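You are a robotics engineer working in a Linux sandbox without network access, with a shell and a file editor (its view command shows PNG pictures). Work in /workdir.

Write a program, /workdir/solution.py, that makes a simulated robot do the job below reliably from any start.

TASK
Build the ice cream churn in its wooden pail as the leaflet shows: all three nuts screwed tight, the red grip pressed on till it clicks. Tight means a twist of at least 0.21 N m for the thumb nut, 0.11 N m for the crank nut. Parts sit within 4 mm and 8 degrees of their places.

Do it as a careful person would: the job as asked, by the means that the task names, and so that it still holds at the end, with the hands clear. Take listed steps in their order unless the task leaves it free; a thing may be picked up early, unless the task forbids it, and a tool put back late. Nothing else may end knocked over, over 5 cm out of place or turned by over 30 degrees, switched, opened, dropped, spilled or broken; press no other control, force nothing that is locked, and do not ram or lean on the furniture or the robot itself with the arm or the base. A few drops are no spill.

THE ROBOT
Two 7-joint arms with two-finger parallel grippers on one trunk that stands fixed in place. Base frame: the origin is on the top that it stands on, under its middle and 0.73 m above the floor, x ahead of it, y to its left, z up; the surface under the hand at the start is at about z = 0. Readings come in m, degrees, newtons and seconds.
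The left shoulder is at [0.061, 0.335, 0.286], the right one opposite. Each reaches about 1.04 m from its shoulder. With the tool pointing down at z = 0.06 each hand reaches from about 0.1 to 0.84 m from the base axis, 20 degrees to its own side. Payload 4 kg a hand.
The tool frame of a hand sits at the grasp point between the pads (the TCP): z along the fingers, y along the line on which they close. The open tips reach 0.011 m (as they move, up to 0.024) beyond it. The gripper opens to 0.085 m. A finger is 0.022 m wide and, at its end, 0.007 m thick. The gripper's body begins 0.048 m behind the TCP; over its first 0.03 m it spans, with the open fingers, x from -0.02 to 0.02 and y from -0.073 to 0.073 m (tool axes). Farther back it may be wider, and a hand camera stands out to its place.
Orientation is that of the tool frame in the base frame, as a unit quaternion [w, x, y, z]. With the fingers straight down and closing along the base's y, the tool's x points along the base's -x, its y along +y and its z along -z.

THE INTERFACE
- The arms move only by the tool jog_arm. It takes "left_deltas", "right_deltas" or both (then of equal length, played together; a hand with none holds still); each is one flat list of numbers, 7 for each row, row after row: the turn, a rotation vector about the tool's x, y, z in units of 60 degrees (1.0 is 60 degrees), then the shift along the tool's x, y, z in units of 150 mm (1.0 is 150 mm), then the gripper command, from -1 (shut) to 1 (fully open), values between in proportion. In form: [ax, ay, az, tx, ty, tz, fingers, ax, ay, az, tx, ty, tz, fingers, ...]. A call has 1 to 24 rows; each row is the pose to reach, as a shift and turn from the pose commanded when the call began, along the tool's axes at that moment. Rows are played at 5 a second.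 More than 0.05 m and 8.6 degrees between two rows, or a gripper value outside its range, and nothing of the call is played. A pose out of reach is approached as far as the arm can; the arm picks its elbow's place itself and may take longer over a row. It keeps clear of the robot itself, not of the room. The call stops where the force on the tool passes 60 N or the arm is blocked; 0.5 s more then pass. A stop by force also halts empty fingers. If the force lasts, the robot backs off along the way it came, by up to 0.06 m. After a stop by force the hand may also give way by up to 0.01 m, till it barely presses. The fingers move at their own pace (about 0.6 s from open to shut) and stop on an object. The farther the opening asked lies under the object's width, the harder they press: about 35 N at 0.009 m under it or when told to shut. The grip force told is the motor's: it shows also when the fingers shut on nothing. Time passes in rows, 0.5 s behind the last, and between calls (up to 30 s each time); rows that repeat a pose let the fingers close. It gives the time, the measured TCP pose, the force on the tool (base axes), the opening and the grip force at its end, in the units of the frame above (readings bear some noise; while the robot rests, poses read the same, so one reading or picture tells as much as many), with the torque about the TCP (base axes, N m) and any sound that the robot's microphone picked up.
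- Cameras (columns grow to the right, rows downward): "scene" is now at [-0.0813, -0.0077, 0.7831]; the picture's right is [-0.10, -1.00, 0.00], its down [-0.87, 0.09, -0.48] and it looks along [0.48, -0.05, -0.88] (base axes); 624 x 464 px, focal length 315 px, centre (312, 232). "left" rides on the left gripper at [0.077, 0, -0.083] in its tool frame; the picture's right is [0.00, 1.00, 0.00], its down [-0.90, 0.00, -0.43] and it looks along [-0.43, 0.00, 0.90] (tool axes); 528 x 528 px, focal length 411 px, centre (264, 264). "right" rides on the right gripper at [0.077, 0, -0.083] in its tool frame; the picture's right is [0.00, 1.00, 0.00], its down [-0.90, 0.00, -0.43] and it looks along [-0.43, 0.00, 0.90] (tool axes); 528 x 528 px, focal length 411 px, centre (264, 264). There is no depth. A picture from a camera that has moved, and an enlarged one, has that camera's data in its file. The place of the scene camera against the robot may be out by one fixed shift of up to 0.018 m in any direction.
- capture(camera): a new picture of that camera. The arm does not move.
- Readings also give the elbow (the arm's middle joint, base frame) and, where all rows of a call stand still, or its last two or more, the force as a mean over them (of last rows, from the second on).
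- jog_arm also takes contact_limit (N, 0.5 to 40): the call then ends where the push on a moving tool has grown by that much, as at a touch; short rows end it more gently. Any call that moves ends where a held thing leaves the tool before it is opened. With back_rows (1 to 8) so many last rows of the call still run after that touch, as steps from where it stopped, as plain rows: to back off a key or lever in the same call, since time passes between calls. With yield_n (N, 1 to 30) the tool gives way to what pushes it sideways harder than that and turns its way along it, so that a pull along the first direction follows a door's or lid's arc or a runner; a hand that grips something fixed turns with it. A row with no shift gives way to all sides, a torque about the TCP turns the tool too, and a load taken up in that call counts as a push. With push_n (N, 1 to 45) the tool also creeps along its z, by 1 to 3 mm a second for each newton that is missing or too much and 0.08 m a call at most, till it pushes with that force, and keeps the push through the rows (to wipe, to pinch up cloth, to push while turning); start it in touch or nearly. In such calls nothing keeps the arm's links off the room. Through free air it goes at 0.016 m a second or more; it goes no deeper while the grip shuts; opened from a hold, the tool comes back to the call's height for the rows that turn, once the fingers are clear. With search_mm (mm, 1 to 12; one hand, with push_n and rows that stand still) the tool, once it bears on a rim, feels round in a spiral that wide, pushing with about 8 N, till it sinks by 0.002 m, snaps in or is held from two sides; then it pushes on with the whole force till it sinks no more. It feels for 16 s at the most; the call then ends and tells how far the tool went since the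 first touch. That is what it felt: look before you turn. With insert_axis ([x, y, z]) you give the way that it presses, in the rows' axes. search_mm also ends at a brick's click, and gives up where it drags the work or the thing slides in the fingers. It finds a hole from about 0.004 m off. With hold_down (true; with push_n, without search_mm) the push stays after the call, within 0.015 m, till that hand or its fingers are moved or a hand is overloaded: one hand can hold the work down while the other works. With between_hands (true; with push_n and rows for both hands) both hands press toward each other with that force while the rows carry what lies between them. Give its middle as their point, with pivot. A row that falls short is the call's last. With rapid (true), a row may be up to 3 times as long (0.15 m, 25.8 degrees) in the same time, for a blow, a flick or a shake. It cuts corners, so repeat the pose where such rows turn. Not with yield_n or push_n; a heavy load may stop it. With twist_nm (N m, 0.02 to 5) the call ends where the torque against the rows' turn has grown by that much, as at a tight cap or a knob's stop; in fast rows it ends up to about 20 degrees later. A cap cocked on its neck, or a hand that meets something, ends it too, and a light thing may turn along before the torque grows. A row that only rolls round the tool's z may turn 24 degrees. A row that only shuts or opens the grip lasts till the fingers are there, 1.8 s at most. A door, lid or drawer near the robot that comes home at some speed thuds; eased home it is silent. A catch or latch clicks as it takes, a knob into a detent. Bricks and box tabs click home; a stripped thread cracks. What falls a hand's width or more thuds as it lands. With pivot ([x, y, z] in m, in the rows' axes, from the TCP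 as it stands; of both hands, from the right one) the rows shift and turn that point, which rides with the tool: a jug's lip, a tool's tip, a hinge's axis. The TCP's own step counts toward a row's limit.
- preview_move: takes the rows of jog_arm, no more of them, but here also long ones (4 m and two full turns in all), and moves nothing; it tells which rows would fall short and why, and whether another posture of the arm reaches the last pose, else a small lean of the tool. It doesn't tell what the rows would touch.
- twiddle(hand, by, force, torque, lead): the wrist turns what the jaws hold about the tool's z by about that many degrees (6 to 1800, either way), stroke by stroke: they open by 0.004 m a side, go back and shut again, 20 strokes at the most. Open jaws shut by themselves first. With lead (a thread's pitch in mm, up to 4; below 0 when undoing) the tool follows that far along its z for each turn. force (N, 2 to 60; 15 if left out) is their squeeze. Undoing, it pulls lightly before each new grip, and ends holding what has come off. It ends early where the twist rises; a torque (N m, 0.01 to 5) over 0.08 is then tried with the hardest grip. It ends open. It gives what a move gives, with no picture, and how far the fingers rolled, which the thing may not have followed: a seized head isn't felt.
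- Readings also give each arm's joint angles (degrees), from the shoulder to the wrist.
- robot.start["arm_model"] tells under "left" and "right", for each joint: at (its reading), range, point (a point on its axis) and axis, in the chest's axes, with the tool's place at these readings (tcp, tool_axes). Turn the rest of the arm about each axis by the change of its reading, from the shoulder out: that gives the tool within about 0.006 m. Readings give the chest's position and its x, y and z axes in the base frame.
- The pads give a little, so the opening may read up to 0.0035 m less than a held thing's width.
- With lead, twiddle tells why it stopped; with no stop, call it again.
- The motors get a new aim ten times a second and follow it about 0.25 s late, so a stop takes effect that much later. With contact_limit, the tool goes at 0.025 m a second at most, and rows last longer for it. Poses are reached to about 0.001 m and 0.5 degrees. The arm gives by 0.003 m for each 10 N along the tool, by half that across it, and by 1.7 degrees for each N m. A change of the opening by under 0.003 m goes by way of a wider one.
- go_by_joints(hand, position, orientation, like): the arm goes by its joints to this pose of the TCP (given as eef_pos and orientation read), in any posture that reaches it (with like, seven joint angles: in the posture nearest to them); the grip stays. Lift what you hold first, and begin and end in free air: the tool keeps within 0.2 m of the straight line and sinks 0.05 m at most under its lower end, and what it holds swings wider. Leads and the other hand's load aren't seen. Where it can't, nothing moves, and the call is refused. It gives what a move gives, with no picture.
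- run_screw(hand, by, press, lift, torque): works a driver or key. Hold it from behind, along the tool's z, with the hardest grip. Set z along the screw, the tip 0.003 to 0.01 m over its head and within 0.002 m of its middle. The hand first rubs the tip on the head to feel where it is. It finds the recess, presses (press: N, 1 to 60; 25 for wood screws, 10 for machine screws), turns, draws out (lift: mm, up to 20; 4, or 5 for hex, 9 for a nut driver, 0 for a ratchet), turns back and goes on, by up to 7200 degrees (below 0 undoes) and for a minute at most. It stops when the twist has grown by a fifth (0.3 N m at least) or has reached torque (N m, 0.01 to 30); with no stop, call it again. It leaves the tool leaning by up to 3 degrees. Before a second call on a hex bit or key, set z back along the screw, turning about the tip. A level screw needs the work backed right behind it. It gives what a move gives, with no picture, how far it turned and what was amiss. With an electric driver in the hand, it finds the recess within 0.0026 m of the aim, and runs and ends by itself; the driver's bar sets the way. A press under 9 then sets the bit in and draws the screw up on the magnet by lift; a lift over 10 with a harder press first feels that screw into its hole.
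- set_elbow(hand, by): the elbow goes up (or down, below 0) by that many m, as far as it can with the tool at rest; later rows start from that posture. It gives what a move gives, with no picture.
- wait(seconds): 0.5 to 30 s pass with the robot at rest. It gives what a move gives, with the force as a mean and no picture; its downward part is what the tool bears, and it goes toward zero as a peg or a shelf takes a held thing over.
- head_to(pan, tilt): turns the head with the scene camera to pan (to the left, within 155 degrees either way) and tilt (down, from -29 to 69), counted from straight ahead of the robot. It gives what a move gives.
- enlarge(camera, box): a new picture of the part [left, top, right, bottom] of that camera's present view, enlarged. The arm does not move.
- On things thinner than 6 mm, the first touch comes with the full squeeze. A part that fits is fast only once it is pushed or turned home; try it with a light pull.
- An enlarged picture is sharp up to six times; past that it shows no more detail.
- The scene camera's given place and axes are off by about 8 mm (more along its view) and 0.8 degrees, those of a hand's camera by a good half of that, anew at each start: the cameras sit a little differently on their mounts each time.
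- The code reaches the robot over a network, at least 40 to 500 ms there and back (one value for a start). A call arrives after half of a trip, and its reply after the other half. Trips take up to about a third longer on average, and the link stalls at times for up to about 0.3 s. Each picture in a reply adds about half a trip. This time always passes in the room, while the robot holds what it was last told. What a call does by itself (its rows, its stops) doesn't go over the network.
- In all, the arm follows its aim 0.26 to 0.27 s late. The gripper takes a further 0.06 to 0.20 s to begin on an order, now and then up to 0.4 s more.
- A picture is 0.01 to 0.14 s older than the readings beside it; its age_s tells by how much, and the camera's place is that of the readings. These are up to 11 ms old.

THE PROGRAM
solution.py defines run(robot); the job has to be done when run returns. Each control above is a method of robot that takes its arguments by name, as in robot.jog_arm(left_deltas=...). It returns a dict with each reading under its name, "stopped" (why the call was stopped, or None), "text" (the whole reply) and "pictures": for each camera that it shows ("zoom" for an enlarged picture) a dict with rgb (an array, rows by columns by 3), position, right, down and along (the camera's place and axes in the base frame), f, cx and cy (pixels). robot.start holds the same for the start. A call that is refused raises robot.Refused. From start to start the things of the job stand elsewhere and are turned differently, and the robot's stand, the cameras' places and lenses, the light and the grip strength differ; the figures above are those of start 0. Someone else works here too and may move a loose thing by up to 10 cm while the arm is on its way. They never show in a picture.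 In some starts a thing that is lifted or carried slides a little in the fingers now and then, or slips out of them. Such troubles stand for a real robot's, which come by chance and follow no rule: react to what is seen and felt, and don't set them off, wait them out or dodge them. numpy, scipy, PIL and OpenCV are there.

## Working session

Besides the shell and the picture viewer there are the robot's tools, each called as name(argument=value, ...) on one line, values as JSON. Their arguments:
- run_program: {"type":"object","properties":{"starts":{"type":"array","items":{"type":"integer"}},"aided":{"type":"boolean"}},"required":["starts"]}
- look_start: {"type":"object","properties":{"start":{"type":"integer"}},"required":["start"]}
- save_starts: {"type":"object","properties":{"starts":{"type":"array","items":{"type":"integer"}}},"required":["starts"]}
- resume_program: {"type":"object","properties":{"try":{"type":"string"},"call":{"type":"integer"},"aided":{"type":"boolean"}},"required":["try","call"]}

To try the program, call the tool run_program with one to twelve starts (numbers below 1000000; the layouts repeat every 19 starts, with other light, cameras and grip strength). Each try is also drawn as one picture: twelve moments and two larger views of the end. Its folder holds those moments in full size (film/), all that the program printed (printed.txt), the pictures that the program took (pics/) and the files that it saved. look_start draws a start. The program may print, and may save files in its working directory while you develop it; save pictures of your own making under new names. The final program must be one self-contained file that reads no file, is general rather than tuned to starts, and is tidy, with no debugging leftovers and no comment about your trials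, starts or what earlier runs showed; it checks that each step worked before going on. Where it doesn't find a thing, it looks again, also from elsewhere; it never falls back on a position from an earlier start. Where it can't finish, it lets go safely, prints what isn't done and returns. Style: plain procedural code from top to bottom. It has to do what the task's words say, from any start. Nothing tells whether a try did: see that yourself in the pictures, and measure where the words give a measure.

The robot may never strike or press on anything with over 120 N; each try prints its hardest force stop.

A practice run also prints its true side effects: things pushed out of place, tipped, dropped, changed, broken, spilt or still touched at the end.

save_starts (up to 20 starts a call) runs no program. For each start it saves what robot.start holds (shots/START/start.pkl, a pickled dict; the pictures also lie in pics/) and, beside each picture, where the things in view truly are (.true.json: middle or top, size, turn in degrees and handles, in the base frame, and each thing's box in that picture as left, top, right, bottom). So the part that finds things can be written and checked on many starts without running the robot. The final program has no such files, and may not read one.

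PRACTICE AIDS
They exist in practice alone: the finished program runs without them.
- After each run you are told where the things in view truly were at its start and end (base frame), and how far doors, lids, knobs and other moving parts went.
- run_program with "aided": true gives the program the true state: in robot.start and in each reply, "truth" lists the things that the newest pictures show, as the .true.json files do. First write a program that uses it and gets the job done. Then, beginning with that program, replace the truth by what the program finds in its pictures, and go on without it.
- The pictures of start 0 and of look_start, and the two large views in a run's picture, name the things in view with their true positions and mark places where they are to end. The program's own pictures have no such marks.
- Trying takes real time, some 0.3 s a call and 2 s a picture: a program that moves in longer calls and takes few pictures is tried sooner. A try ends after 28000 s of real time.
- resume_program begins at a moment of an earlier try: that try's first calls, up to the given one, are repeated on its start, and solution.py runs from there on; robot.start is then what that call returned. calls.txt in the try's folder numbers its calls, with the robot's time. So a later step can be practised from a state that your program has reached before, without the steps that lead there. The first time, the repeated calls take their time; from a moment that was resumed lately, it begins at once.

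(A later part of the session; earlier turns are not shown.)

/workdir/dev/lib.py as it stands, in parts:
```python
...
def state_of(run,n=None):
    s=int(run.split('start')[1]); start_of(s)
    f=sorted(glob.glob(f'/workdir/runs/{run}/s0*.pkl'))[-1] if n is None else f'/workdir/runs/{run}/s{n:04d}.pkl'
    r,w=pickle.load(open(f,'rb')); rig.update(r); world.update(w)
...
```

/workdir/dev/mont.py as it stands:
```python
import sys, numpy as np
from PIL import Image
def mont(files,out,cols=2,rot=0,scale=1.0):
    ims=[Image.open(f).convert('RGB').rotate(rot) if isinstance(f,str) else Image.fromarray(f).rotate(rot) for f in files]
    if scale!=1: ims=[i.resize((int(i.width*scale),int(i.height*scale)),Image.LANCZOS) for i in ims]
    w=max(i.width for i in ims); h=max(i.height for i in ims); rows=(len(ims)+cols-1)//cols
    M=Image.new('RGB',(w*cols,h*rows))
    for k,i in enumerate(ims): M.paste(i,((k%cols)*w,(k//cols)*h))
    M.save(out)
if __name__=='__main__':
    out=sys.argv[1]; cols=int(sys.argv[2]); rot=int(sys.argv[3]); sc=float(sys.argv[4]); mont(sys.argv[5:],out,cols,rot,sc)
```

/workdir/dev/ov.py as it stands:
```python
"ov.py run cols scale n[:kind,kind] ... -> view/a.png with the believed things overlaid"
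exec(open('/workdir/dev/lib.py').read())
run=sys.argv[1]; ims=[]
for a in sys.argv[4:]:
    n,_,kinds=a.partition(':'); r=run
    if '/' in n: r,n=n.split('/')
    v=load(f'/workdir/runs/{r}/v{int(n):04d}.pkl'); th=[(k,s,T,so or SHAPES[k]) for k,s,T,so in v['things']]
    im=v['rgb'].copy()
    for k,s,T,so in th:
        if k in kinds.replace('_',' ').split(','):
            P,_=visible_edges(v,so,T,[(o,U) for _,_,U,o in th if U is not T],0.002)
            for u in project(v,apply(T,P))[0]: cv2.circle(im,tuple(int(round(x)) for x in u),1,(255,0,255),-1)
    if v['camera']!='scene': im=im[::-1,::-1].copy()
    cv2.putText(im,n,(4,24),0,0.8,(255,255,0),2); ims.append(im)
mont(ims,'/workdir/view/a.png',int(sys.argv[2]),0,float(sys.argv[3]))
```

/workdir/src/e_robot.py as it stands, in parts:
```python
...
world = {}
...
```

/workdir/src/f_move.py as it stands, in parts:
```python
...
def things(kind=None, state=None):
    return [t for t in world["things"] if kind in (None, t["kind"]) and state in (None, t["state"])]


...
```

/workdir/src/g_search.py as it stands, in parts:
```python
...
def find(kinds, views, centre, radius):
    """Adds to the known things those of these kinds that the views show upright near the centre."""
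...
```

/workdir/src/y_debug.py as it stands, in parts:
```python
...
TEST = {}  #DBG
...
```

run_program(starts=[57,59,61,62,64,68,71,75], aided=true)

```text
start 57: the program ran to its end; ended at 1598 s after 638 calls; force stops 0; side effects: none; picture: runs/035_start57/film.png
truly, at the start (base frame, m): churn pail middle [0.301, -0.158, 0.089], turned -87.0 degrees; freezer pack middle [0.499, -0.086, 0.048], turned 105.0 degrees; freezer pack middle [0.466, -0.243, 0.048], turned 166.0 degrees; freezer pack middle [0.439, -0.367, 0.048], turned 48.0 degrees; freezer pack middle [0.53, 0.14, 0.048], turned -9.0 degrees; freezer pack middle [0.468, -0.177, 0.048], turned -88.0 degrees; freezer pack middle [0.427, -0.126, 0.048], turned -92.0 degrees; scraper slat middle [0.438, 0.211, 0.054], turned 7.0 degrees; scraper slat middle [0.442, 0.172, 0.054], turned 7.0 degrees; churn can middle [0.13, 0.025, 0.054], turned 176.0 degrees; churn dasher middle [0.437, 0.04, 0.093], turned -89.0 degrees; can lid middle [0.563, -0.494, 0.014], turned -138.0 degrees; churn bridge middle [0.35, -0.31, 0.008], turned 0.0 degrees; bearing bush middle [0.242, 0.203, 0.01], turned 159.0 degrees; churn crank middle [0.141, -0.371, 0.023], turned -84.0 degrees; thumb nut middle [0.275, 0.076, 0.009], turned 98.0 degrees
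truly, at the end (base frame, m): churn pail middle [0.3, -0.157, 0.089], turned -87.0 degrees; freezer pack middle [0.365, -0.155, 0.06], turned 93.0 degrees; freezer pack middle [0.336, -0.212, 0.06], turned -147.0 degrees; freezer pack middle [0.272, -0.215, 0.06], turned -27.0 degrees; freezer pack middle [0.266, -0.103, 0.06], turned 33.0 degrees; freezer pack middle [0.235, -0.161, 0.06], turned -88.0 degrees; freezer pack middle [0.33, -0.098, 0.06], turned 153.0 degrees; scraper slat middle [0.301, -0.187, 0.066], turned -91.0 degrees; scraper slat middle [0.302, -0.124, 0.066], turned 89.0 degrees; churn can middle [0.301, -0.157, 0.066], turned 133.0 degrees; churn dasher middle [0.301, -0.156, 0.109], turned -91.0 degrees; can lid middle [0.301, -0.157, 0.126], turned -92.0 degrees; churn bridge middle [0.3, -0.157, 0.158], turned 93.0 degrees; bearing bush middle [0.301, -0.157, 0.163], turned 111.0 degrees; churn crank middle [0.303, -0.187, 0.194], turned -87.0 degrees; thumb nut middle [0.306, -0.258, 0.174], turned 40.0 degrees
The churn is built.

start 59: the program ran to its end; ended at 773 s after 336 calls; force stops 0; side effects: none; picture: runs/035_start59/film.png
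truly, at the start (base frame, m): churn pail middle [0.268, -0.297, 0.089], turned -170.0 degrees; freezer pack middle [0.37, 0.099, 0.048], turned -47.0 degrees; freezer pack middle [0.467, -0.2, 0.048], turned -11.0 degrees; freezer pack middle [0.476, -0.313, 0.048], turned 25.0 degrees; freezer pack middle [0.429, -0.443, 0.048], turned -81.0 degrees; freezer pack middle [0.5, -0.002, 0.048], turned -101.0 degrees; freezer pack middle [0.494, -0.468, 0.048], turned -56.0 degrees; scraper slat middle [0.41, 0.027, 0.054], turned -10.0 degrees; scraper slat middle [0.403, -0.013, 0.054], turned -10.0 degrees; churn can middle [0.289, -0.042, 0.054], turned 15.0 degrees; churn dasher middle [0.469, -0.123, 0.093], turned -88.0 degrees; can lid middle [0.325, -0.624, 0.014], turned -58.0 degrees; churn bridge middle [0.334, -0.508, 0.008], turned -1.0 degrees; bearing bush middle [0.612, 0.065, 0.01], turned -123.0 degrees; thumb nut middle [0.299, 0.064, 0.009], turned 138.0 degrees; thumb nut middle [0.173, 0.101, 0.009], turned 62.0 degrees
truly, at the end (base frame, m): churn pail middle [0.269, -0.3, 0.089], turned -170.0 degrees; freezer pack middle [0.319, -0.256, 0.06], turned 131.0 degrees; freezer pack middle [0.329, -0.322, 0.06], turned -110.0 degrees; freezer pack middle [0.209, -0.278, 0.06], turned 70.0 degrees; freezer pack middle [0.281, -0.365, 0.06], turned 10.0 degrees; freezer pack middle [0.257, -0.236, 0.06], turned -169.0 degrees; freezer pack middle [0.22, -0.342, 0.06], turned -50.0 degrees; scraper slat middle [0.301, -0.296, 0.066], turned 10.0 degrees; scraper slat middle [0.24, -0.307, 0.066], turned -170.0 degrees; churn can middle [0.269, -0.301, 0.066], turned -42.0 degrees; churn dasher middle [0.271, -0.301, 0.109], turned 10.0 degrees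; can lid middle [0.27, -0.301, 0.126], turned -5.0 degrees; churn bridge middle [0.269, -0.3, 0.158], turned 10.0 degrees; bearing bush middle [0.612, 0.065, 0.01], turned -123.0 degrees; churn crank middle [0.116, -0.484, 0.023], turned 139.0 degrees; thumb nut middle [0.17, -0.318, 0.182], turned -132.0 degrees
Not finished (the hand met something over the thumb nut): bush not in place, crank not in place, crank nut not in place, grip not in place, thumb nut not tight, crank nut not tight, grip not pressed on

start 61: the program ran to its end; ended at 953 s after 402 calls; force stops 0; side effects: none; picture: runs/035_start61/film.png
truly, at the start (base frame, m): churn pail middle [0.189, -0.055, 0.089], turned 8.0 degrees; freezer pack middle [0.347, -0.044, 0.048], turned 108.0 degrees; freezer pack middle [0.405, 0.019, 0.048], turned -122.0 degrees; freezer pack middle [0.361, -0.128, 0.048], turned 5.0 degrees; freezer pack middle [0.424, -0.14, 0.048], turned 122.0 degrees; freezer pack middle [0.464, -0.029, 0.048], turned -69.0 degrees; freezer pack middle [0.559, 0.242, 0.048], turned 20.0 degrees; scraper slat middle [0.397, 0.289, 0.054], turned -22.0 degrees; scraper slat middle [0.382, 0.252, 0.054], turned -22.0 degrees; churn can middle [0.22, 0.138, 0.054], turned 91.0 degrees; churn dasher middle [0.41, 0.141, 0.093], turned -70.0 degrees; can lid middle [0.338, -0.347, 0.014], turned -73.0 degrees; churn bridge middle [0.284, -0.217, 0.008], turned -1.0 degrees; bearing bush middle [0.147, 0.365, 0.01], turned 176.0 degrees; thumb nut middle [0.313, 0.146, 0.009], turned 179.0 degrees; thumb nut middle [0.005, 0.107, 0.009], turned -6.0 degrees
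truly, at the end (base frame, m): churn pail middle [0.189, -0.055, 0.089], turned 8.0 degrees; freezer pack middle [0.24, -0.015, 0.06], turned -54.0 degrees; freezer pack middle [0.137, -0.095, 0.06], turned -52.0 degrees; freezer pack middle [0.199, -0.119, 0.06], turned 8.0 degrees; freezer pack middle [0.129, -0.03, 0.06], turned -112.0 degrees; freezer pack middle [0.249, -0.078, 0.06], turned -113.0 degrees; freezer pack middle [0.18, 0.012, 0.06], turned 8.0 degrees; scraper slat middle [0.202, -0.026, 0.066], turned 65.0 degrees; scraper slat middle [0.175, -0.083, 0.066], turned -115.0 degrees; churn can middle [0.188, -0.055, 0.066], turned 55.0 degrees; churn dasher middle [0.189, -0.054, 0.109], turned 65.0 degrees; can lid middle [0.188, -0.055, 0.126], turned -8.0 degrees; churn bridge middle [0.189, -0.055, 0.158], turned 8.0 degrees; bearing bush middle [0.147, 0.365, 0.01], turned 176.0 degrees; thumb nut middle [0.266, 0.176, 0.009], turned -63.0 degrees; thumb nut middle [0.005, 0.107, 0.009], turned -6.0 degrees
Not finished (the thumb nut is not properly between the fingers): thumb nut not in place, bush not in place, crank not in place, crank nut not in place, grip not in place, thumb nut not tight, crank nut not tight, grip not pressed on

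start 62: the program ran to its end; ended at 1394 s after 602 calls; force stops 0; side effects: none; picture: runs/035_start62/film.png
truly, at the start (base frame, m): churn pail middle [0.28, -0.3, 0.089], turned -90.0 degrees; freezer pack middle [0.429, -0.301, 0.048], turned 159.0 degrees; freezer pack middle [0.456, -0.403, 0.048], turned 179.0 degrees; freezer pack middle [0.503, -0.58, 0.048], turned -114.0 degrees; freezer pack middle [0.356, -0.126, 0.048], turned 67.0 degrees; freezer pack middle [0.432, -0.575, 0.048], turned -167.0 degrees; freezer pack middle [0.147, -0.323, 0.048], turned -34.0 degrees; scraper slat middle [0.347, 0.055, 0.054], turned 5.0 degrees; scraper slat middle [0.35, 0.016, 0.054], turned 5.0 degrees; churn can middle [0.197, -0.069, 0.054], turned -171.0 degrees; churn dasher middle [0.491, 0.039, 0.093], turned 127.0 degrees; can lid middle [0.308, -0.608, 0.014], turned -9.0 degrees; churn bridge middle [0.357, -0.466, 0.008], turned -7.0 degrees; bearing bush middle [0.419, -0.11, 0.01], turned 158.0 degrees; thumb nut middle [0.303, -0.102, 0.009], turned -102.0 degrees; thumb nut middle [0.176, 0.023, 0.009], turned 106.0 degrees
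truly, at the end (base frame, m): churn pail middle [0.282, -0.3, 0.089], turned -90.0 degrees; freezer pack middle [0.218, -0.299, 0.06], turned 90.0 degrees; freezer pack middle [0.249, -0.357, 0.06], turned -29.0 degrees; freezer pack middle [0.315, -0.243, 0.06], turned -29.0 degrees; freezer pack middle [0.25, -0.244, 0.06], turned 30.0 degrees; freezer pack middle [0.316, -0.356, 0.06], turned -151.0 degrees; freezer pack middle [0.347, -0.3, 0.06], turned 91.0 degrees; scraper slat middle [0.283, -0.33, 0.066], turned -91.0 degrees; scraper slat middle [0.285, -0.267, 0.066], turned 89.0 degrees; churn can middle [0.283, -0.3, 0.066], turned 173.0 degrees; churn dasher middle [0.284, -0.299, 0.109], turned 89.0 degrees; can lid middle [0.284, -0.299, 0.126], turned 43.0 degrees; churn bridge middle [0.283, -0.3, 0.158], turned 90.0 degrees; bearing bush middle [0.284, -0.299, 0.163], turned 134.0 degrees; churn crank middle [0.284, -0.329, 0.195], turned -91.0 degrees; thumb nut middle [0.283, -0.401, 0.174], turned 178.0 degrees
The churn is built.

start 64: the program ran to its end; ended at 636 s after 226 calls; force stops 0; side effects: none; picture: runs/035_start64/film.png
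truly, at the start (base frame, m): churn pail middle [0.23, -0.4, 0.089], turned -90.0 degrees; freezer pack middle [0.396, -0.412, 0.048], turned -30.0 degrees; freezer pack middle [0.059, -0.434, 0.048], turned 165.0 degrees; freezer pack middle [0.264, -0.683, 0.048], turned -53.0 degrees; freezer pack middle [0.372, -0.347, 0.048], turned -89.0 degrees; freezer pack middle [0.267, -0.186, 0.048], turned -101.0 degrees; freezer pack middle [0.365, -0.488, 0.048], turned -95.0 degrees; scraper slat middle [0.263, -0.051, 0.054], turned 8.0 degrees; scraper slat middle [0.269, -0.091, 0.054], turned 8.0 degrees; churn can middle [0.085, -0.193, 0.054], turned 169.0 degrees; churn dasher middle [0.366, -0.211, 0.093], turned -94.0 degrees; can lid middle [0.074, -0.614, 0.014], turned 59.0 degrees; churn bridge middle [0.31, -0.566, 0.008], turned 9.0 degrees; bearing bush middle [0.37, -0.079, 0.01], turned -108.0 degrees; thumb nut middle [-0.013, -0.189, 0.009], turned 106.0 degrees; thumb nut middle [0.013, -0.099, 0.009], turned 168.0 degrees
truly, at the end (base frame, m): churn pail middle [0.23, -0.4, 0.089], turned -90.0 degrees; freezer pack middle [0.197, -0.343, 0.06], turned 30.0 degrees; freezer pack middle [0.059, -0.434, 0.048], turned 165.0 degrees; freezer pack middle [0.166, -0.399, 0.06], turned -90.0 degrees; freezer pack middle [0.372, -0.347, 0.048], turned -89.0 degrees; freezer pack middle [0.319, -0.679, 0.048], turned 120.0 degrees; freezer pack middle [0.365, -0.488, 0.048], turned -95.0 degrees; scraper slat middle [0.263, -0.051, 0.054], turned 8.0 degrees; scraper slat middle [0.269, -0.091, 0.054], turned 8.0 degrees; churn can middle [0.085, -0.193, 0.054], turned 169.0 degrees; churn dasher middle [0.366, -0.211, 0.093], turned -94.0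 degrees; can lid middle [0.074, -0.614, 0.014], turned 59.0 degrees; churn bridge middle [0.31, -0.566, 0.008], turned 9.0 degrees; bearing bush middle [0.37, -0.079, 0.01], turned -108.0 degrees; churn crank middle [0.406, -0.79, 0.023], turned 168.0 degrees; thumb nut middle [-0.013, -0.189, 0.009], turned 106.0 degrees
Not finished (no progress): pack not in place, can not in place, dasher not in place, slat not in place, lid not in place, bridge not in place, thumb nut not in place, bush not in place, crank not in place, crank nut not in place, grip not in place, thumb nut not tight, crank nut not tight, grip not pressed on

start 68: the program ran to its end; ended at 1951 s after 753 calls; force stops 0; side effects: none; picture: runs/035_start68/film.png
truly, at the start (base frame, m): churn pail middle [0.591, -0.399, 0.089], turned -46.0 degrees; freezer pack middle [0.657, -0.574, 0.048], turned -103.0 degrees; freezer pack middle [0.759, -0.352, 0.048], turned -109.0 degrees; freezer pack middle [0.448, -0.547, 0.048], turned 141.0 degrees; freezer pack middle [0.509, -0.046, 0.048], turned 42.0 degrees; freezer pack middle [0.717, -0.279, 0.048], turned -55.0 degrees; freezer pack middle [0.835, -0.422, 0.048], turned 84.0 degrees; scraper slat middle [0.459, -0.091, 0.054], turned 47.0 degrees; scraper slat middle [0.488, -0.118, 0.054], turned 47.0 degrees; churn can middle [0.467, -0.253, 0.054], turned -145.0 degrees; churn dasher middle [0.555, -0.176, 0.093], turned -43.0 degrees; can lid middle [0.716, -0.653, 0.014], turned -140.0 degrees; churn bridge middle [0.593, -0.742, 0.008], turned 105.0 degrees; bearing bush middle [0.431, -0.461, 0.01], turned -92.0 degrees; churn crank middle [0.848, -0.549, 0.023], turned 140.0 degrees; thumb nut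 middle [0.403, -0.023, 0.009], turned -20.0 degrees
truly, at the end (base frame, m): churn pail middle [0.591, -0.397, 0.089], turned -46.0 degrees; freezer pack middle [0.606, -0.46, 0.06], turned 14.0 degrees; freezer pack middle [0.639, -0.351, 0.06], turned 134.0 degrees; freezer pack middle [0.529, -0.379, 0.06], turned -107.0 degrees; freezer pack middle [0.545, -0.443, 0.06], turned -46.0 degrees; freezer pack middle [0.576, -0.334, 0.06], turned 14.0 degrees; freezer pack middle [0.654, -0.415, 0.06], turned 74.0 degrees; scraper slat middle [0.572, -0.374, 0.066], turned 130.0 degrees; scraper slat middle [0.613, -0.422, 0.066], turned -49.0 degrees; churn can middle [0.592, -0.398, 0.066], turned -161.0 degrees; churn dasher middle [0.593, -0.398, 0.109], turned 130.0 degrees; can lid middle [0.593, -0.398, 0.126], turned -118.0 degrees; churn bridge middle [0.591, -0.398, 0.158], turned 134.0 degrees; bearing bush middle [0.592, -0.398, 0.163], turned -92.0 degrees; churn crank middle [0.571, -0.376, 0.194], turned 134.0 degrees; thumb nut middle [0.521, -0.324, 0.174], turned -89.0 degrees
The churn is built.

start 71: the program ran to its end; ended at 995 s after 346 calls; force stops 0; side effects: none; picture: runs/035_start71/film.png
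truly, at the start (base frame, m): churn pail middle [0.33, 0.0, 0.089], turned -90.0 degrees; freezer pack middle [0.322, 0.254, 0.048], turned -52.0 degrees; freezer pack middle [0.46, -0.012, 0.048], turned -83.0 degrees; freezer pack middle [0.509, -0.073, 0.048], turned -108.0 degrees; freezer pack middle [0.345, 0.155, 0.048], turned 85.0 degrees; freezer pack middle [0.172, 0.09, 0.048], turned 133.0 degrees; freezer pack middle [0.468, -0.156, 0.048], turned 99.0 degrees; scraper slat middle [0.454, 0.32, 0.054], turned 8.0 degrees; scraper slat middle [0.459, 0.28, 0.054], turned 8.0 degrees; churn can middle [0.202, 0.231, 0.054], turned -97.0 degrees; churn dasher middle [0.464, 0.18, 0.093], turned -98.0 degrees; can lid middle [0.372, -0.302, 0.014], turned -104.0 degrees; churn bridge middle [0.147, -0.14, 0.008], turned -69.0 degrees; bearing bush middle [0.335, 0.385, 0.01], turned 21.0 degrees; churn crank middle [0.502, -0.361, 0.023], turned 91.0 degrees; thumb nut middle [0.273, 0.34, 0.009], turned 79.0 degrees
truly, at the end (base frame, m): churn pail middle [0.33, 0.0, 0.089], turned -90.0 degrees; freezer pack middle [0.265, 0.001, 0.06], turned -90.0 degrees; freezer pack middle [0.362, 0.057, 0.06], turned 149.0 degrees; freezer pack middle [0.297, -0.056, 0.06], turned 151.0 degrees; freezer pack middle [0.395, 0.001, 0.06], turned 91.0 degrees; freezer pack middle [0.298, 0.057, 0.06], turned 31.0 degrees; freezer pack middle [0.363, -0.056, 0.06], turned 29.0 degrees; scraper slat middle [0.552, 0.33, 0.003], turned 73.0 degrees; churn can middle [0.33, 0.001, 0.066], turned -114.0 degrees; churn dasher middle [0.331, 0.002, 0.109], turned 49.0 degrees; can lid middle [0.372, -0.302, 0.014], turned -104.0 degrees; churn bridge middle [0.147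, -0.14, 0.008], turned -69.0 degrees; bearing bush middle [0.335, 0.385, 0.01], turned 21.0 degrees; churn crank middle [0.502, -0.361, 0.023], turned 91.0 degrees; thumb nut middle [0.273, 0.34, 0.009], turned 79.0 degrees; thumb nut middle [0.324, 0.216, 0.009], turned -91.0 degrees
Not finished (the slat is not where it was): slat not in place, lid not in place, bridge not in place, thumb nut not in place, bush not in place, crank not in place, crank nut not in place, grip not in place, thumb nut not tight, crank nut not tight, grip not pressed on

start 75: the program crashed; ended at 107 s after 39 calls; force stops 0; side effects: none; picture: runs/035_start75/film.png
truly, at the start (base frame, m): churn pail middle [0.219, -0.474, 0.089], turned 178.0 degrees; freezer pack middle [0.323, -0.127, 0.048], turned -137.0 degrees; freezer pack middle [0.571, -0.806, 0.048], turned 68.0 degrees; freezer pack middle [0.513, -0.687, 0.048], turned 78.0 degrees; freezer pack middle [0.346, -0.25, 0.048], turned 155.0 degrees; freezer pack middle [0.375, -0.434, 0.048], turned -113.0 degrees; freezer pack middle [0.476, -0.462, 0.048], turned -117.0 degrees; scraper slat middle [0.545, -0.196, 0.054], turned -3.0 degrees; scraper slat middle [0.543, -0.236, 0.054], turned -3.0 degrees; churn can middle [0.188, -0.292, 0.054], turned 8.0 degrees; churn dasher middle [0.465, -0.325, 0.093], turned -90.0 degrees; can lid middle [0.297, -0.767, 0.014], turned -68.0 degrees; churn bridge middle [0.457, -0.655, 0.008], turned -89.0 degrees; bearing bush middle [0.197, -0.138, 0.01], turned -97.0 degrees; churn crank middle [0.105, -0.708, 0.023], turned -81.0 degrees; thumb nut middle [0.323, -0.328, 0.009], turned 161.0 degrees
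truly, at the end (base frame, m): churn pail middle [0.219, -0.474, 0.089], turned 178.0 degrees; freezer pack middle [0.323, -0.127, 0.048], turned -137.0 degrees; freezer pack middle [0.571, -0.806, 0.048], turned 68.0 degrees; freezer pack middle [0.513, -0.687, 0.048], turned 78.0 degrees; freezer pack middle [0.346, -0.25, 0.048], turned 155.0 degrees; freezer pack middle [0.375, -0.434, 0.048], turned -113.0 degrees; scraper slat middle [0.545, -0.196, 0.054], turned -3.0 degrees; scraper slat middle [0.543, -0.236, 0.054], turned -3.0 degrees; churn can middle [0.188, -0.292, 0.054], turned 8.0 degrees; churn dasher middle [0.465, -0.325, 0.093], turned -90.0 degrees; can lid middle [0.297, -0.767, 0.014], turned -68.0 degrees; churn bridge middle [0.457, -0.655, 0.008], turned -89.0 degrees; bearing bush middle [0.197, -0.138, 0.01], turned -97.0 degrees; churn crank middle [0.105, -0.708, 0.023], turned -81.0 degrees; thumb nut middle [0.323, -0.328, 0.009], turned 161.0 degrees; thumb nut middle [0.06, -0.228, 0.009], turned -76.0 degrees
Traceback (most recent call last):
  File "solution.py", line 2351, in run
    survey()
    ~~~~~~^^
  File "solution.py", line 1390, in survey
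    find_missing(views, centre, 0.6)
    ~~~~~~~~~~~~^^^^^^^^^^^^^^^^^^^^
  File "solution.py", line 1826, in find_missing
    close = look_closely(hand_to_look_at(points.mean(0)), points)
                         ~~~~~~~~~~~~~~~^^^^^^^^^^^^^^^^
  File "solution.py", line 1810, in hand_to_look_at
    make_way(hand, [joints_for(hand, folded_pose(hand, outward_at(place, hand) + turn, stretch)) for turn in (-20, 0, 20)])
    ~~~~~~~~^^^^^^^^^^^^^^^^^^^^^^^^^^^^^^^^^^^^^^^^^^^^^^^^^^^^^^^^^^^^^^^^^^^^^^^^^^^^^^^^^^^^^^^^^^^^^^^^^^^^^^^^^^^^^^^
  File "solution.py", line 1318, in make_way
    idle, busy = other(hand), np.vstack([balls_of(hand, q) for q in postures])
                                         ~~~~~~~~^^^^^^^^^
  File "solution.py", line 686, in balls_of
    grip = apply(forward(hand, q)[0], [(0, 0, -0.02), (0.02, 0, -0.09), (0.02, 0, -0.16)])
                 ~~~~~~~^^^^^^^^^
  File "solution.py", line 503, in forward
    R, joints = about("z", k * q[0]), [arm["shoulder"]]
                               ~^^^
TypeError: 'NoneType' object is not subscriptable
```

```bash
cd /workdir; cat runs/035_start57/printed.txt | head; ls runs/035_start57 | grep -v pkl; for s in 57 62 68; do echo == $s; dev/tl 035_start$s 110 | grep -v "turn pail"; done
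```

```text
The churn is built.
calls.txt
film
film.png
log.txt
pics
printed.txt
solution.py
== 57
[94 258s] SLID
[107 288s] SLID
[122 324s] SLID
   after [204 502s] PLAN lid right 1.4
[211 518s] TROUBLE the lid is not properly between the fingers
[217 531s] FOUND lid loose [ 421.7 -707.9 0. ] [0. 0. 0.]
[225 543s] PLAN lid right 1.4
   after [225 543s] PLAN lid right 1.4
[232 560s] TROUBLE the lid is not properly between the fingers
[238 572s] FOUND lid loose [ 422.2 -708.4 0. ] [0. 0. 0.]
[246 585s] PLAN lid right 1.4
   after [246 585s] PLAN lid right 1.4
[252 599s] TROUBLE the lid is not properly between the fingers
   after [246 585s] PLAN lid right 1.4
[257 612s] TROUBLE the lid has slipped out
[265 623s] hint lid 0.86 [ 564.3 -493.3 0. ] [0. 0. 0.]
[271 652s] close lid v 267 0.95 [ 564.3 -493.5 0. ] [0. 0. 0.]
[271 652s] FOUND lid loose [ 564.3 -493.5 0. ] [0. 0. 0.]
[271 652s] PLAN lid right 1.4
[477 1215s] turn dasher v 473 0
[595 1513s] turn crank v 595 -3
[607 1541s] turn crank v 607 9
[619 1560s] turn crank v 619 0
== 62
   after [31 75s] PLAN pack right 14.6
[37 120s] TROUBLE the pack is not properly between the fingers
[39 122s] SLID
[43 132s] FOUND pack loose [ 148.5 -323.4 0. ] [140. 0. 0.]
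[51 141s] hint pack 0.84 [ 148.1 -324.9 0. ] [173.8 0. 0. ]
[57 166s] close pack v 53 0.92 [ 148.1 -325.1 -2.2] [171.1 0.8 0.7]
[57 166s] FOUND pack loose [ 148.1 -325.1 -2.2] [171.1 0.8 0.7]
[57 166s] PLAN pack right 6.0
[68 196s] SLID
[90 246s] SLID
[103 276s] SLID
[133 338s] SLID
[435 1052s] turn dasher v 430 0
[555 1317s] turn crank v 555 -3
[567 1339s] turn crank v 567 3
[579 1355s] turn crank v 579 0
== 68
[47 172s] SLID
[81 248s] SLID
[94 286s] SLID
[109 325s] SLID
[126 360s] SLID
   after [188 502s] PLAN slat right 3.1
[192 515s] TROUBLE the slat is not where it was
[200 526s] hint slat 0.77 [ 499.8 -137.4 9.7] [ 49.1 7.7 -13.5]
[206 552s] close slat v 202 0.86 [ 490.5 -114.5 22.2] [55. -0.1 -0. ]
[206 552s] FOUND slat loose [ 490.5 -114.5 22.2] [55. -0.1 -0. ]
[206 552s] PLAN slat right 2.9
   after [206 552s] PLAN slat right 2.9
[212 576s] TROUBLE the slat is not properly between the fingers
[220 586s] hint slat 0.74 [491.8 -99.6 118.3] [-121.8 -12.5 -174. ]
[226 612s] close slat v 222 0.86 [ 490.3 -115.6 18.2] [-124. -2.8 1.8]
[226 612s] FOUND slat loose [ 490.3 -115.6 18.2] [-124. -2.8 1.8]
[226 612s] PLAN slat right 3.1
   after [226 612s] PLAN slat right 3.1
[232 635s] TROUBLE the slat is not properly between the fingers
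[240 646s] hint slat 0.73 [ 490.8 -117.1 31. ] [59.5 3.1 -2.5]
[246 670s] close slat v 242 0.88 [ 490.4 -114.8 18.7] [56.6 -0.3 -0.5]
[246 670s] FOUND slat loose [ 490.4 -114.8 18.7] [56.6 -0.3 -0.5]
[246 670s] PLAN slat right 3.0
   after [246 670s] PLAN slat right 3.0
[252 694s] TROUBLE the slat is not properly between the fingers
[260 706s] hint slat 0.7 [ 490.4 -111.9 21.4] [58.1 -1. 0.6]
[266 730s] close slat v 262 0.83 [ 490.4 -114. 12.4] [55.2 -0.2 -0.2]
[266 730s] FOUND slat loose [ 490.4 -114. 12.4] [55.2 -0.2 -0.2]
[266 730s] PLAN slat right 3.1
[311 850s] FOUND grip loose [ 480.8 -567.7 0. ] [30. 0. 0.]
   after [328 880s] PLAN thumb nut right
[334 891s] TROUBLE the thumb nut is not where it was
[341 902s] hint thumb nut 0.89 [403.5 -23.6 0. ] [0. 0. 0.]
[347 927s] close thumb nut v 343 0.99 [403.3 -23.8 0. ] [0. 0. 0.]
[347 927s] FOUND thumb nut loose [403.3 -23.8 0. ] [0. 0. 0.]
[347 927s] PLAN thumb nut right
   after [362 957s] PLAN thumb nut right
[530 1441s] TROUBLE the thumb nut does not tighten
[574 1523s] PLAN bush right 1.2
[596 1578s] turn dasher v 592 0
[607 1602s] SLID
[623 1636s] SLID
[712 1877s] turn crank v 712 -6
[724 1898s] turn crank v 724 9
[736 1917s] turn crank v 736 0
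```

View /workdir/runs/035_start57/film.png

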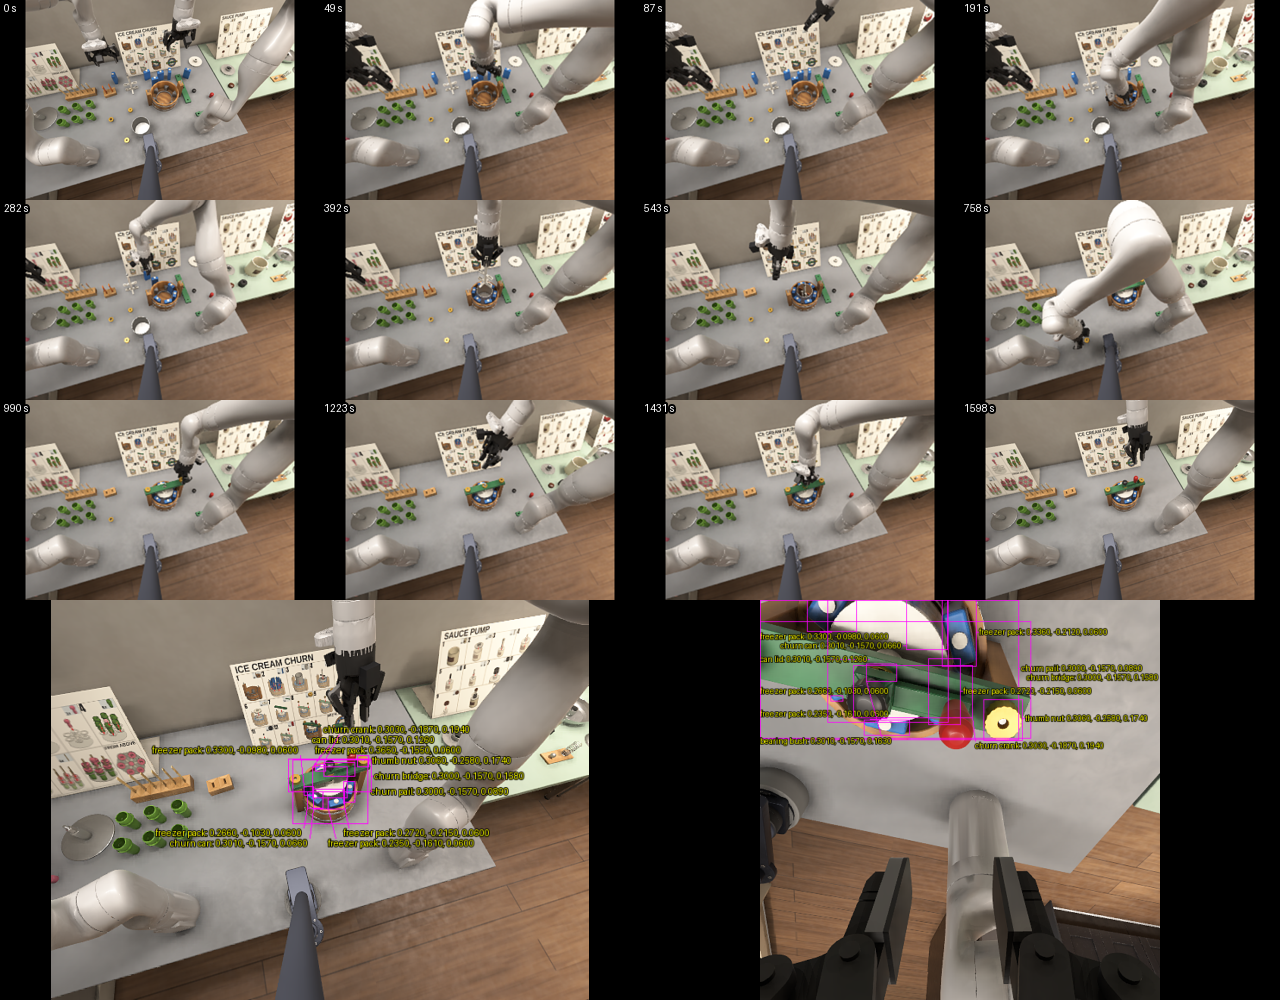

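```bash
cd /workdir; dev/lg 035_start57 "PLAN lid" 150 | head -50 | grep -v "STATE\|refit p" | head -34; echo; dev/lg 035_start59 "PLAN thumb" 130 | tail -42 | head -24
```

```text
[204 502s] PLAN lid right 1.4 at [ 421.1 -704.1 0. ] [0. 0. 0.] grasp [ 0. -0. 43.1] ypr [135. -0. -0.] to [ 301.2 -156.4 112. ] ypr [80.1 0. 0. ] (53
[208 510s] refit lid v 208 [ 0.55 -3.45] 0.0 sup 0.79 seen 1.0
[209 516s] lower 80 ends [ 0.4 0.3 -0.2] F [ 0.3 0.2 -0.3] False
[210 516s] refit lid v 210 [ 0.08 -0.27] 0.0 sup 0.85 seen 0.88
[211 518s] closed gap 38.4 force 35.0 [-0.5 -0. 0.6] [-0.1 -0.1 -0.1]
[211 518s] TROUBLE the lid is not properly between the fingers
[213 519s] in hand v 213 [-0.1 0. 0.5] [0. 0. 0.] 0.69
[215 527s] < jog_arm {'contact_limit': 4} stopped in row 21: TOUCH
[215 527s] lower 39 ends [ 0.1 -0. 2.9] F [ 0.1 0.3 -1.7] True
[217 531s] FOUND lid loose [ 421.7 -707.9 0. ] [0. 0. 0.]
[218 531s] refit lid v 218 [ 0.35 -0.47] 0.0 sup 0.83 seen 1.0
[225 543s] refit thumb nut v 223 [-0.1 -0.24] 0.0 sup 1.0 seen 1.0
[225 543s] refit crank nut v 221 [ 0.03 -0.85] 0.0 sup 0.81 seen 1.0
[225 543s] PLAN lid right 1.4 at [ 422.1 -708.3 0. ] [0. 0. 0.] grasp [ 0. -0. 43.1] ypr [135. -0. -0.] to [ 301.4 -156.5 112. ] ypr [80. 0. 0.] (53, 
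[229 553s] refit lid v 229 [ 0.08 -0.07] 0.0 sup 0.79 seen 1.0
[230 558s] lower 80 ends [ 0.5 1.2 -0.2] F [ 1. -0.7 0.4] False
[231 558s] refit lid v 231 [0.1 0.03] 0.0 sup 0.85 seen 0.88
[232 560s] closed gap 38.5 force 34.4 [ 0.3 0.9 -0.1] [0.1 0.3 0.3]
[232 560s] TROUBLE the lid is not properly between the fingers
[234 562s] in hand v 234 [-0. -0. -0.5] [ 0. 0. -0.] 0.71
[236 569s] < jog_arm {'contact_limit': 4} stopped in row 21: TOUCH
[236 569s] lower 39 ends [-0.4 -0.3 4.1] F [-0.6 0.2 -2.5] True
[238 572s] FOUND lid loose [ 422.2 -708.4 0. ] [0. 0. 0.]
[239 572s] refit lid v 239 [-0.02 -0.54] 0.0 sup 0.84 seen 1.0
[246 585s] refit bridge v 242 [-0.2 0.14] -0.0 sup 0.97 seen 0.86
[246 585s] refit thumb nut v 242 [0.23 0.42] 0.0 sup 0.99 seen 1.0
[246 585s] refit crank v 242 [-0.21 -0.05] 0.0 sup 0.97 seen 1.0
[246 585s] refit crank nut v 242 [-0.03 -0.01] 0.0 sup 0.83 seen 1.0
[246 585s] PLAN lid right 1.4 at [ 422.2 -708.9 0. ] [0. 0. 0.] grasp [ 0. -0. 43.1] ypr [135. -0. -0.] to [ 301.3 -156.2 112. ] ypr [80.1 0. 0. ] (53
[249 592s] refit lid v 249 [-0.08 -0.12] 0.0 sup 0.8 seen 1.0
[250 597s] lower 80 ends [ 0.6 0.9 -0.8] F [-0.3 -0.4 0.4] False
[251 597s] refit lid v 251 [ 0.37 -0.06] 0.0 sup 0.84 seen 0.88
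[252 599s] closed gap 38.6 force 35.3 [-0.5 1.2 0.2] [-0.2 -0.3 0.1]
[252 599s] TROUBLE the lid is not properly between the fingers

[283 690s] STATE trouble
[290 701s] refit pail v 286 [ 0.64 -0.24] -0.2 sup 0.96 seen 0.36
[290 701s] refit crank v 286 [-0.04 -0.16] 0.1 sup 0.96 seen 1.0
[290 701s] refit crank nut v 286 [ 0.2 -0.16] 0.0 sup 0.91 seen 1.0
[290 701s] STATE screw
[293 705s] refit pail v 293 [-0.78 0.1 ] 0.1 sup 0.96 seen 0.3
[294 705s] refit thumb nut v 294 [0.13 0.06] 0.0 sup 1.0 seen 1.0
[295 708s] < jog_arm {'contact_limit': 6} right hand out of reach, approached as far as the arm can: row 4 (row 4: the arm would m
[295 708s] lower 60 ends [ 0.3 0.3 57.6] F [0.7 0.8 0.1] False
[296 709s] TROUBLE the hand met something over the thumb nut
[296 709s] STATE trouble
[303 720s] refit pail v 299 [0.99 0.05] 0.1 sup 0.98 seen 0.31
[303 720s] refit crank v 299 [0.31 0.36] 0.2 sup 0.98 seen 0.56
[303 720s] refit crank nut v 299 [0.38 0.07] 0.0 sup 0.92 seen 1.0
[303 720s] STATE screw
[306 725s] refit pail v 306 [-0.74 -0.11] -0.1 sup 0.95 seen 0.3
[307 725s] refit thumb nut v 307 [-0.05 0.06] 0.0 sup 1.0 seen 1.0
[308 728s] < jog_arm {'contact_limit': 6} right hand out of reach, approached as far as the arm can: row 6 (row 6: the arm would m
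[308 728s] lower 60 ends [ 0.5 -1. 51. ] F [ 0.1 -0.2 0.4] False
[309 729s] TROUBLE the hand met something over the thumb nut
[309 729s] STATE trouble
[316 740s] refit pail v 312 [ 0.29 -0.06] 0.0 sup 0.96 seen 0.47
[316 740s] refit crank v 314 [-0.21 -0.05] -0.3 sup 0.96 seen 1.0
[316 740s] refit crank nut v 312 [-0.19 0.02] 0.0 sup 0.92 seen 1.0
```

```bash
cd /workdir; for s in 61 64 71; do echo == $s; dev/tl 035_start$s 110 | grep -v "turn pail\|SLID"; done
```

```text
== 61
   after [63 180s] PLAN pack right 10.5
[71 202s] TROUBLE the pack is not properly between the fingers
[79 213s] hint pack 0.83 [ 422.3 -145.1 0. ] [119.3 0. 0. ]
[85 238s] close pack v 81 0.82 [ 422.6 -145.1 -0. ] [126.1 0. 0. ]
[85 238s] FOUND pack loose [ 422.6 -145.1 -0. ] [126.1 0. 0. ]
[85 238s] PLAN pack right 10.5
   after [85 238s] PLAN pack right 10.5
[93 272s] TROUBLE : stopped: the held thing left the tool; the commanded pose is now the measured one
[101 283s] hint pack 0.92 [ 421.7 -145.4 0. ] [120.8 0. 0. ]
[107 301s] close pack v 103 0.95 [ 422.3 -145.7 0. ] [120. 0. 0.]
[107 301s] FOUND pack loose [ 422.3 -145.7 0. ] [120. 0. 0.]
[107 301s] PLAN pack right 10.5
   after [267 655s] PLAN bridge right 2.1
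[272 666s] TROUBLE the bridge is not where it was
[279 674s] hint bridge 0.99 [ 363.2 -201.9 0. ] [-0.8 0. 0. ]
[285 694s] close bridge v 281 1.0 [ 363.4 -201.8 0. ] [-0.8 0. 0. ]
[285 694s] FOUND bridge loose [ 363.4 -201.8 0. ] [-0.8 0. 0. ]
[285 694s] PLAN bridge right 0.8
   after [301 728s] PLAN thumb nut right
[308 744s] TROUBLE the thumb nut is not properly between the fingers
[316 755s] hint thumb nut 0.92 [303.3 151. 15.6] [ 55.2 -62.6 -89. ]
[322 777s] close thumb nut v 318 0.91 [283.3 164.5 14.6] [-112.5 78.9 -78.5]
[322 777s] FOUND thumb nut loose [283.3 164.5 14.6] [146.2 -87.8 0. ]
[322 777s] PLAN thumb nut right
   after [322 777s] PLAN thumb nut right
[329 800s] TROUBLE the thumb nut is not properly between the fingers
[337 810s] hint thumb nut 0.98 [262.9 174.2 0. ] [0. 0. 0.]
[343 828s] close thumb nut v 339 0.95 [264.3 175.1 18.2] [ 10. 0. 180.]
[343 828s] FOUND thumb nut loose [264.3 175.1 18.2] [-170. -0. -180.]
[343 828s] PLAN thumb nut right
   after [343 828s] PLAN thumb nut right
[352 854s] TROUBLE go_by_joints was refused: it found no way there; nothing moved
[358 866s] FOUND thumb nut loose [264.7 175.1 18.2] [-170. -0. -180.]
[367 880s] PLAN thumb nut right
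   after [367 880s] PLAN thumb nut right
[375 904s] TROUBLE go_by_joints was refused: it found no way there; nothing moved
[381 915s] FOUND thumb nut loose [264.7 174.9 18.2] [-170. -0. -180.]
[390 928s] PLAN thumb nut right
   after [390 928s] PLAN thumb nut right
[398 950s] TROUBLE the thumb nut is not properly between the fingers
== 64
[39 103s] hint thumb nut 0.8 [ -5.5 -190.8 27. ] [-19.8 33.1 178. ]
[47 155s] close thumb nut v 43 1.0 [ -13.3 -189.1 0. ] [0. 0. 0.]
[47 155s] FOUND thumb nut loose [ -13.3 -189.1 0. ] [0. 0. 0.]
   after [47 155s] PLAN pack right 7.3
[68 201s] TROUBLE the pack is not where it was
[75 213s] hint pack 0.86 [ 165.4 -399.7 12. ] [-90.4 0. 0. ]
[81 239s] close pack v 77 0.96 [ 165.7 -399.6 12. ] [-89.1 0. 0. ]
[81 239s] FOUND pack placed [ 165.7 -399.6 12. ] [-89.1 0. 0. ]
[81 239s] PLAN pack right 13.8
[112 322s] FOUND pack loose [ 243.7 -678.3 0. ] [-60. 0. 0.]
[126 362s] FOUND pack loose [ 193.7 -678.3 0. ] [-60. 0. 0.]
[140 402s] FOUND pack loose [ 318.7 -678.3 0. ] [-60. 0. 0.]
[154 439s] FOUND pack loose [ 318.7 -753.3 0. ] [-60. 0. 0.]
[168 477s] FOUND pack loose [ 218.7 -678.3 0. ] [-60. 0. 0.]
[182 517s] FOUND pack loose [ 343.7 -678.3 0. ] [-60. 0. 0.]
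[196 558s] FOUND pack loose [ 293.7 -678.3 0. ] [-60. 0. 0.]
[210 596s] FOUND pack loose [ 193.7 -678.3 0. ] [-60. 0. 0.]
[224 635s] FOUND pack loose [ 318.7 -678.3 0. ] [-60. 0. 0.]
== 71
   after [155 430s] PLAN slat left 8.7
[186 533s] TROUBLE the slat does not go in
[198 559s] FOUND slat loose [454.5 321.4 8. ] [7.1 0. 0. ]
[207 574s] PLAN slat left 5.2
   after [207 574s] PLAN slat left 5.2
[214 594s] TROUBLE the slat is not where it was
[221 604s] hint slat 0.89 [461.7 259.4 9.6] [ 10.3 1. -13.9]
[227 629s] close slat v 223 0.86 [458.9 281.9 12.5] [ 8. -0.2 -0.2]
[227 629s] FOUND slat loose [458.9 281.9 12.5] [ 8. -0.2 -0.2]
[227 629s] hint slat 0.92 [541.7 333.1 6.6] [-171. 63.9 2. ]
[233 656s] close slat v 229 0.95 [459.7 323.2 47.4] [-173. 64.9 -180. ]
[233 656s] FOUND slat loose [459.7 323.2 47.4] [-173. 64.9 -180. ]
[233 656s] PLAN slat left 4.9
   after [233 656s] PLAN slat left 4.9
[272 766s] TROUBLE the slat cannot be reached
[280 787s] hint slat 0.93 [541.5 333.7 6.4] [ 7. -68. 0.1]
[286 812s] close slat v 282 0.87 [459.1 323.8 46.8] [ 5.5 -65.1 -178.8]
[286 812s] FOUND slat loose [459.1 323.8 46.8] [ 5.5 -65.1 -178.8]
   after [233 656s] PLAN slat left 4.9
[286 812s] TROUBLE the slat cannot be reached
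[293 833s] hint slat 0.88 [462.7 329.3 56.2] [ 10.5 -59.3 173.5]
[299 856s] close slat v 295 0.78 [543.7 336.1 13.3] [ 10.4 -65.2 -3.3]
[299 856s] FOUND slat loose [543.7 336.1 13.3] [ 10.4 -65.2 -3.3]
[299 856s] PLAN thumb nut right
[314 916s] FOUND thumb nut loose [324. 216.3 0. ] [0. 0. 0.]
[339 978s] FOUND slat loose [458.4 281.2 8. ] [7.6 0. 0. ]
   after [340 978s] PLAN slat left 5.8
[345 992s] TROUBLE the slat is not where it was
```

```bash
cd /workdir; grep -m2 "out of reach" runs/035_start59/log.txt | cut -c1-420; grep "PLAN thumb" runs/035_start59/log.txt | sed 's/ypr//g' | tr -s ' ' | cut -c1-250;  grep "PLAN pack" runs/035_start6[14]/log.txt -h | sed 's/ypr//g' | tr -s ' ' | cut -c1-220 | head -14
cat > dev/t31.py <<'E'
exec(open('/workdir/dev/lib.py').read())
run='035_start57'; state_of(run,int(sorted(glob.glob(f'/workdir/runs/{run}/s0*.pkl'))[0][-8:-4])); vs=world['views']
for v in vs: v['rgb']=cv2.imdecode(v['rgb'],1)
c=things('pail')[0]['T'][:3,3]; world['things']=things('pail'); TEST['props']=[]
find(['lid'],vs,c,0.56)
for k,T,*a in TEST['props']: print(k,T[:2,3].round(3),np.round(a,2))
E
python3 dev/t31.py; rm -f view/a.png; python3 dev/ov.py 035_start57 3 0.7 208:lid 210:lid 267:lid
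```

```text
[282 688s]    < jog_arm {'contact_limit': 6} right hand out of reach, approached as far as the arm can: row 5 (row 5: the arm would meet the robot's body; short by 0.006 m and 0.0 degrees)
[295 708s]    < jog_arm {'contact_limit': 6} right hand out of reach, approached as far as the arm can: row 4 (row 4: the arm would meet the robot's body; short by 0.006 m and 0.0 degrees)
[246 616s] PLAN thumb nut right 3.4 at [300.4 62.7 0. ] [0. 0. 0.] grasp [ 3.1 -11.4 27.5] [105. -30. -0.] to [ 170.5 -318.9 172.3] [85.4 0. 0. ] (54, 80, 0, 0, 0.0) (38, 50, 0, 0, 0.7)
[261 648s] PLAN thumb nut right 0.0 at [174.9 99.9 0. ] [0. 0. 0.] grasp [ 0. 0. 28.6] [-105. -0. 0.] to [ 368.8 -282.5 172.3] [-64.9 0. 0. ] (54, 80, 0, 0, 0.0) (38, 50, 0, 0, 0.0)
[31 84s] PLAN pack right 3.9 at [403.8 18.9 -0. ] [58.8 0. 0. ] grasp [ 0. -0. 97.1] [180. -0. 0.] to [137.1 -95.2 12. ] [127.9 0. 0. ] (46, 115, 0, 0, 0.0) (30, 186, 8, 0, 3.5)
[48 147s] PLAN pack right 3.5 at [ 360. -129.1 0. ] [5.3 0. 0. ] grasp [ 6.2 -0. 96.3] [180. -15. 0.] to [ 197.4 -119.5 12. ] [8.1 0. 0. ] (46, 170, 0, 0, 0.0) (30, 186, 11, 0, 1.9)
[63 180s] PLAN pack right 10.5 at [ 423.6 -140.9 0. ] [123.8 0. 0. ] grasp [-12. 0. 93.9] [ -0. -30. -0.] to [128.3 -31. 12. ] [-112.2 0. 0. ] (46, 110, 0, 0, 0.0) (30, 186, 14, 0, 7.7)
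[85 238s] PLAN pack right 10.5 at [ 422.6 -145.1 -0. ] [126.1 0. 0. ] grasp [-12. 0. 93.9] [ -0. -30. -0.] to [127.8 -30.6 12. ] [-112.2 0. 0. ] (46, 110, 0, 0, 0.0) (30, 186, 14, 0, 7.8)
[107 301s] PLAN pack right 10.5 at [ 422.3 -145.7 0. ] [120. 0. 0.] grasp [-12. 0. 93.9] [ -0. -30. -0.] to [128.2 -31.2 12. ] [-112. 0. 0.] (46, 110, 0, 0, 0.0) (30, 186, 14, 0, 7.7)
[124 345s] PLAN pack right 2.4 at [463.2 -29.2 0. ] [109.5 0. 0. ] grasp [ 0. -0. 97.1] [180. -0. 0.] to [248.5 -80.1 12. ] [68. 0. 0.] (46, 80, 0, 0, 0.0) (30, 186, 8, 0, 1.8)
[140 377s] PLAN pack right 4.2 at [558.9 241.3 0. ] [20.9 0. 0. ] grasp [-6.2 0. 96.3] [180. 15. 0.] to [179.7 8.8 12. ] [7.8 0. 0. ] (46, 80, 0, 0, 0.2) (30, 186, 11, 0, 1.9)
[158 414s] PLAN pack right 9.8 at [346.4 -44.9 0. ] [109.2 0. 0. ] grasp [-12. 0. 93.9] [ -0. -30. -0.] to [239.6 -15.6 12. ] [-52.2 0. 0. ] (46, 198, 0, 0, 1.8) (30, 194, 14, 0, 5.1)
[47 155s] PLAN pack right 7.3 at [ 263.8 -683.2 0. ] [124.9 0. 0. ] grasp [ -0. -15.4 88.4] [ 90. -45. 0.] to [ 165.2 -400.1 12. ] [90. 0. 0.] (70, 80, 0, 0, 0.1) (54, 186, 3, 0, 1.8)
[81 239s] PLAN pack right 13.8 at [ 395.8 -411.5 -0. ] [149.1 0. 0. ] grasp [ 0. 10.9 91.9] [-90. -30. 0.] to [ 197.7 -343.9 12. ] [-149.9 0. 0. ] (70, 115, 0, 0, 0.0) (54, 194, 16, 0, 9.5)
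[96 272s] PLAN pack right 1.5 at [ 267.1 -185.8 0. ] [80.5 0. 0. ] grasp [ 6.2 -0. 96.3] [180. -15. 0.] to [ 243.7 -678.3 0. ] [-60. 0. 0.] (46, 80, 0, 0, 0.1) (30, 197, 0, 0, 0.0)
[113 322s] PLAN pack right 0.1 at [ 243.2 -677.9 0. ] [-60.9 0. 0. ] grasp [ 0. -0. 97.1] [180. -0. 0.] to [ 193.7 -678.3 0. ] [-60. 0. 0.] (46, 80, 0, 0, 0.0) (30, 197, 0, 0, 0.0)
[127 362s] PLAN pack right 0.1 at [ 195. -678.5 0. ] [-59.7 0. 0. ] grasp [ 0. -0. 97.1] [180. -0. 0.] to [ 318.7 -678.3 0. ] [-60. 0. 0.] (46, 80, 0, 0, 0.0) (30, 197, 0, 0, 0.0)
[141 402s] PLAN pack right 0.1 at [ 319.4 -678.3 0. ] [-59.8 0. 0. ] grasp [ 0. -0. 97.1] [180. -0. 0.] to [ 318.7 -753.3 0. ] [-60. 0. 0.] (46, 80, 0, 0, 0.0) (30, 66, 0, 0, 0.0)
```

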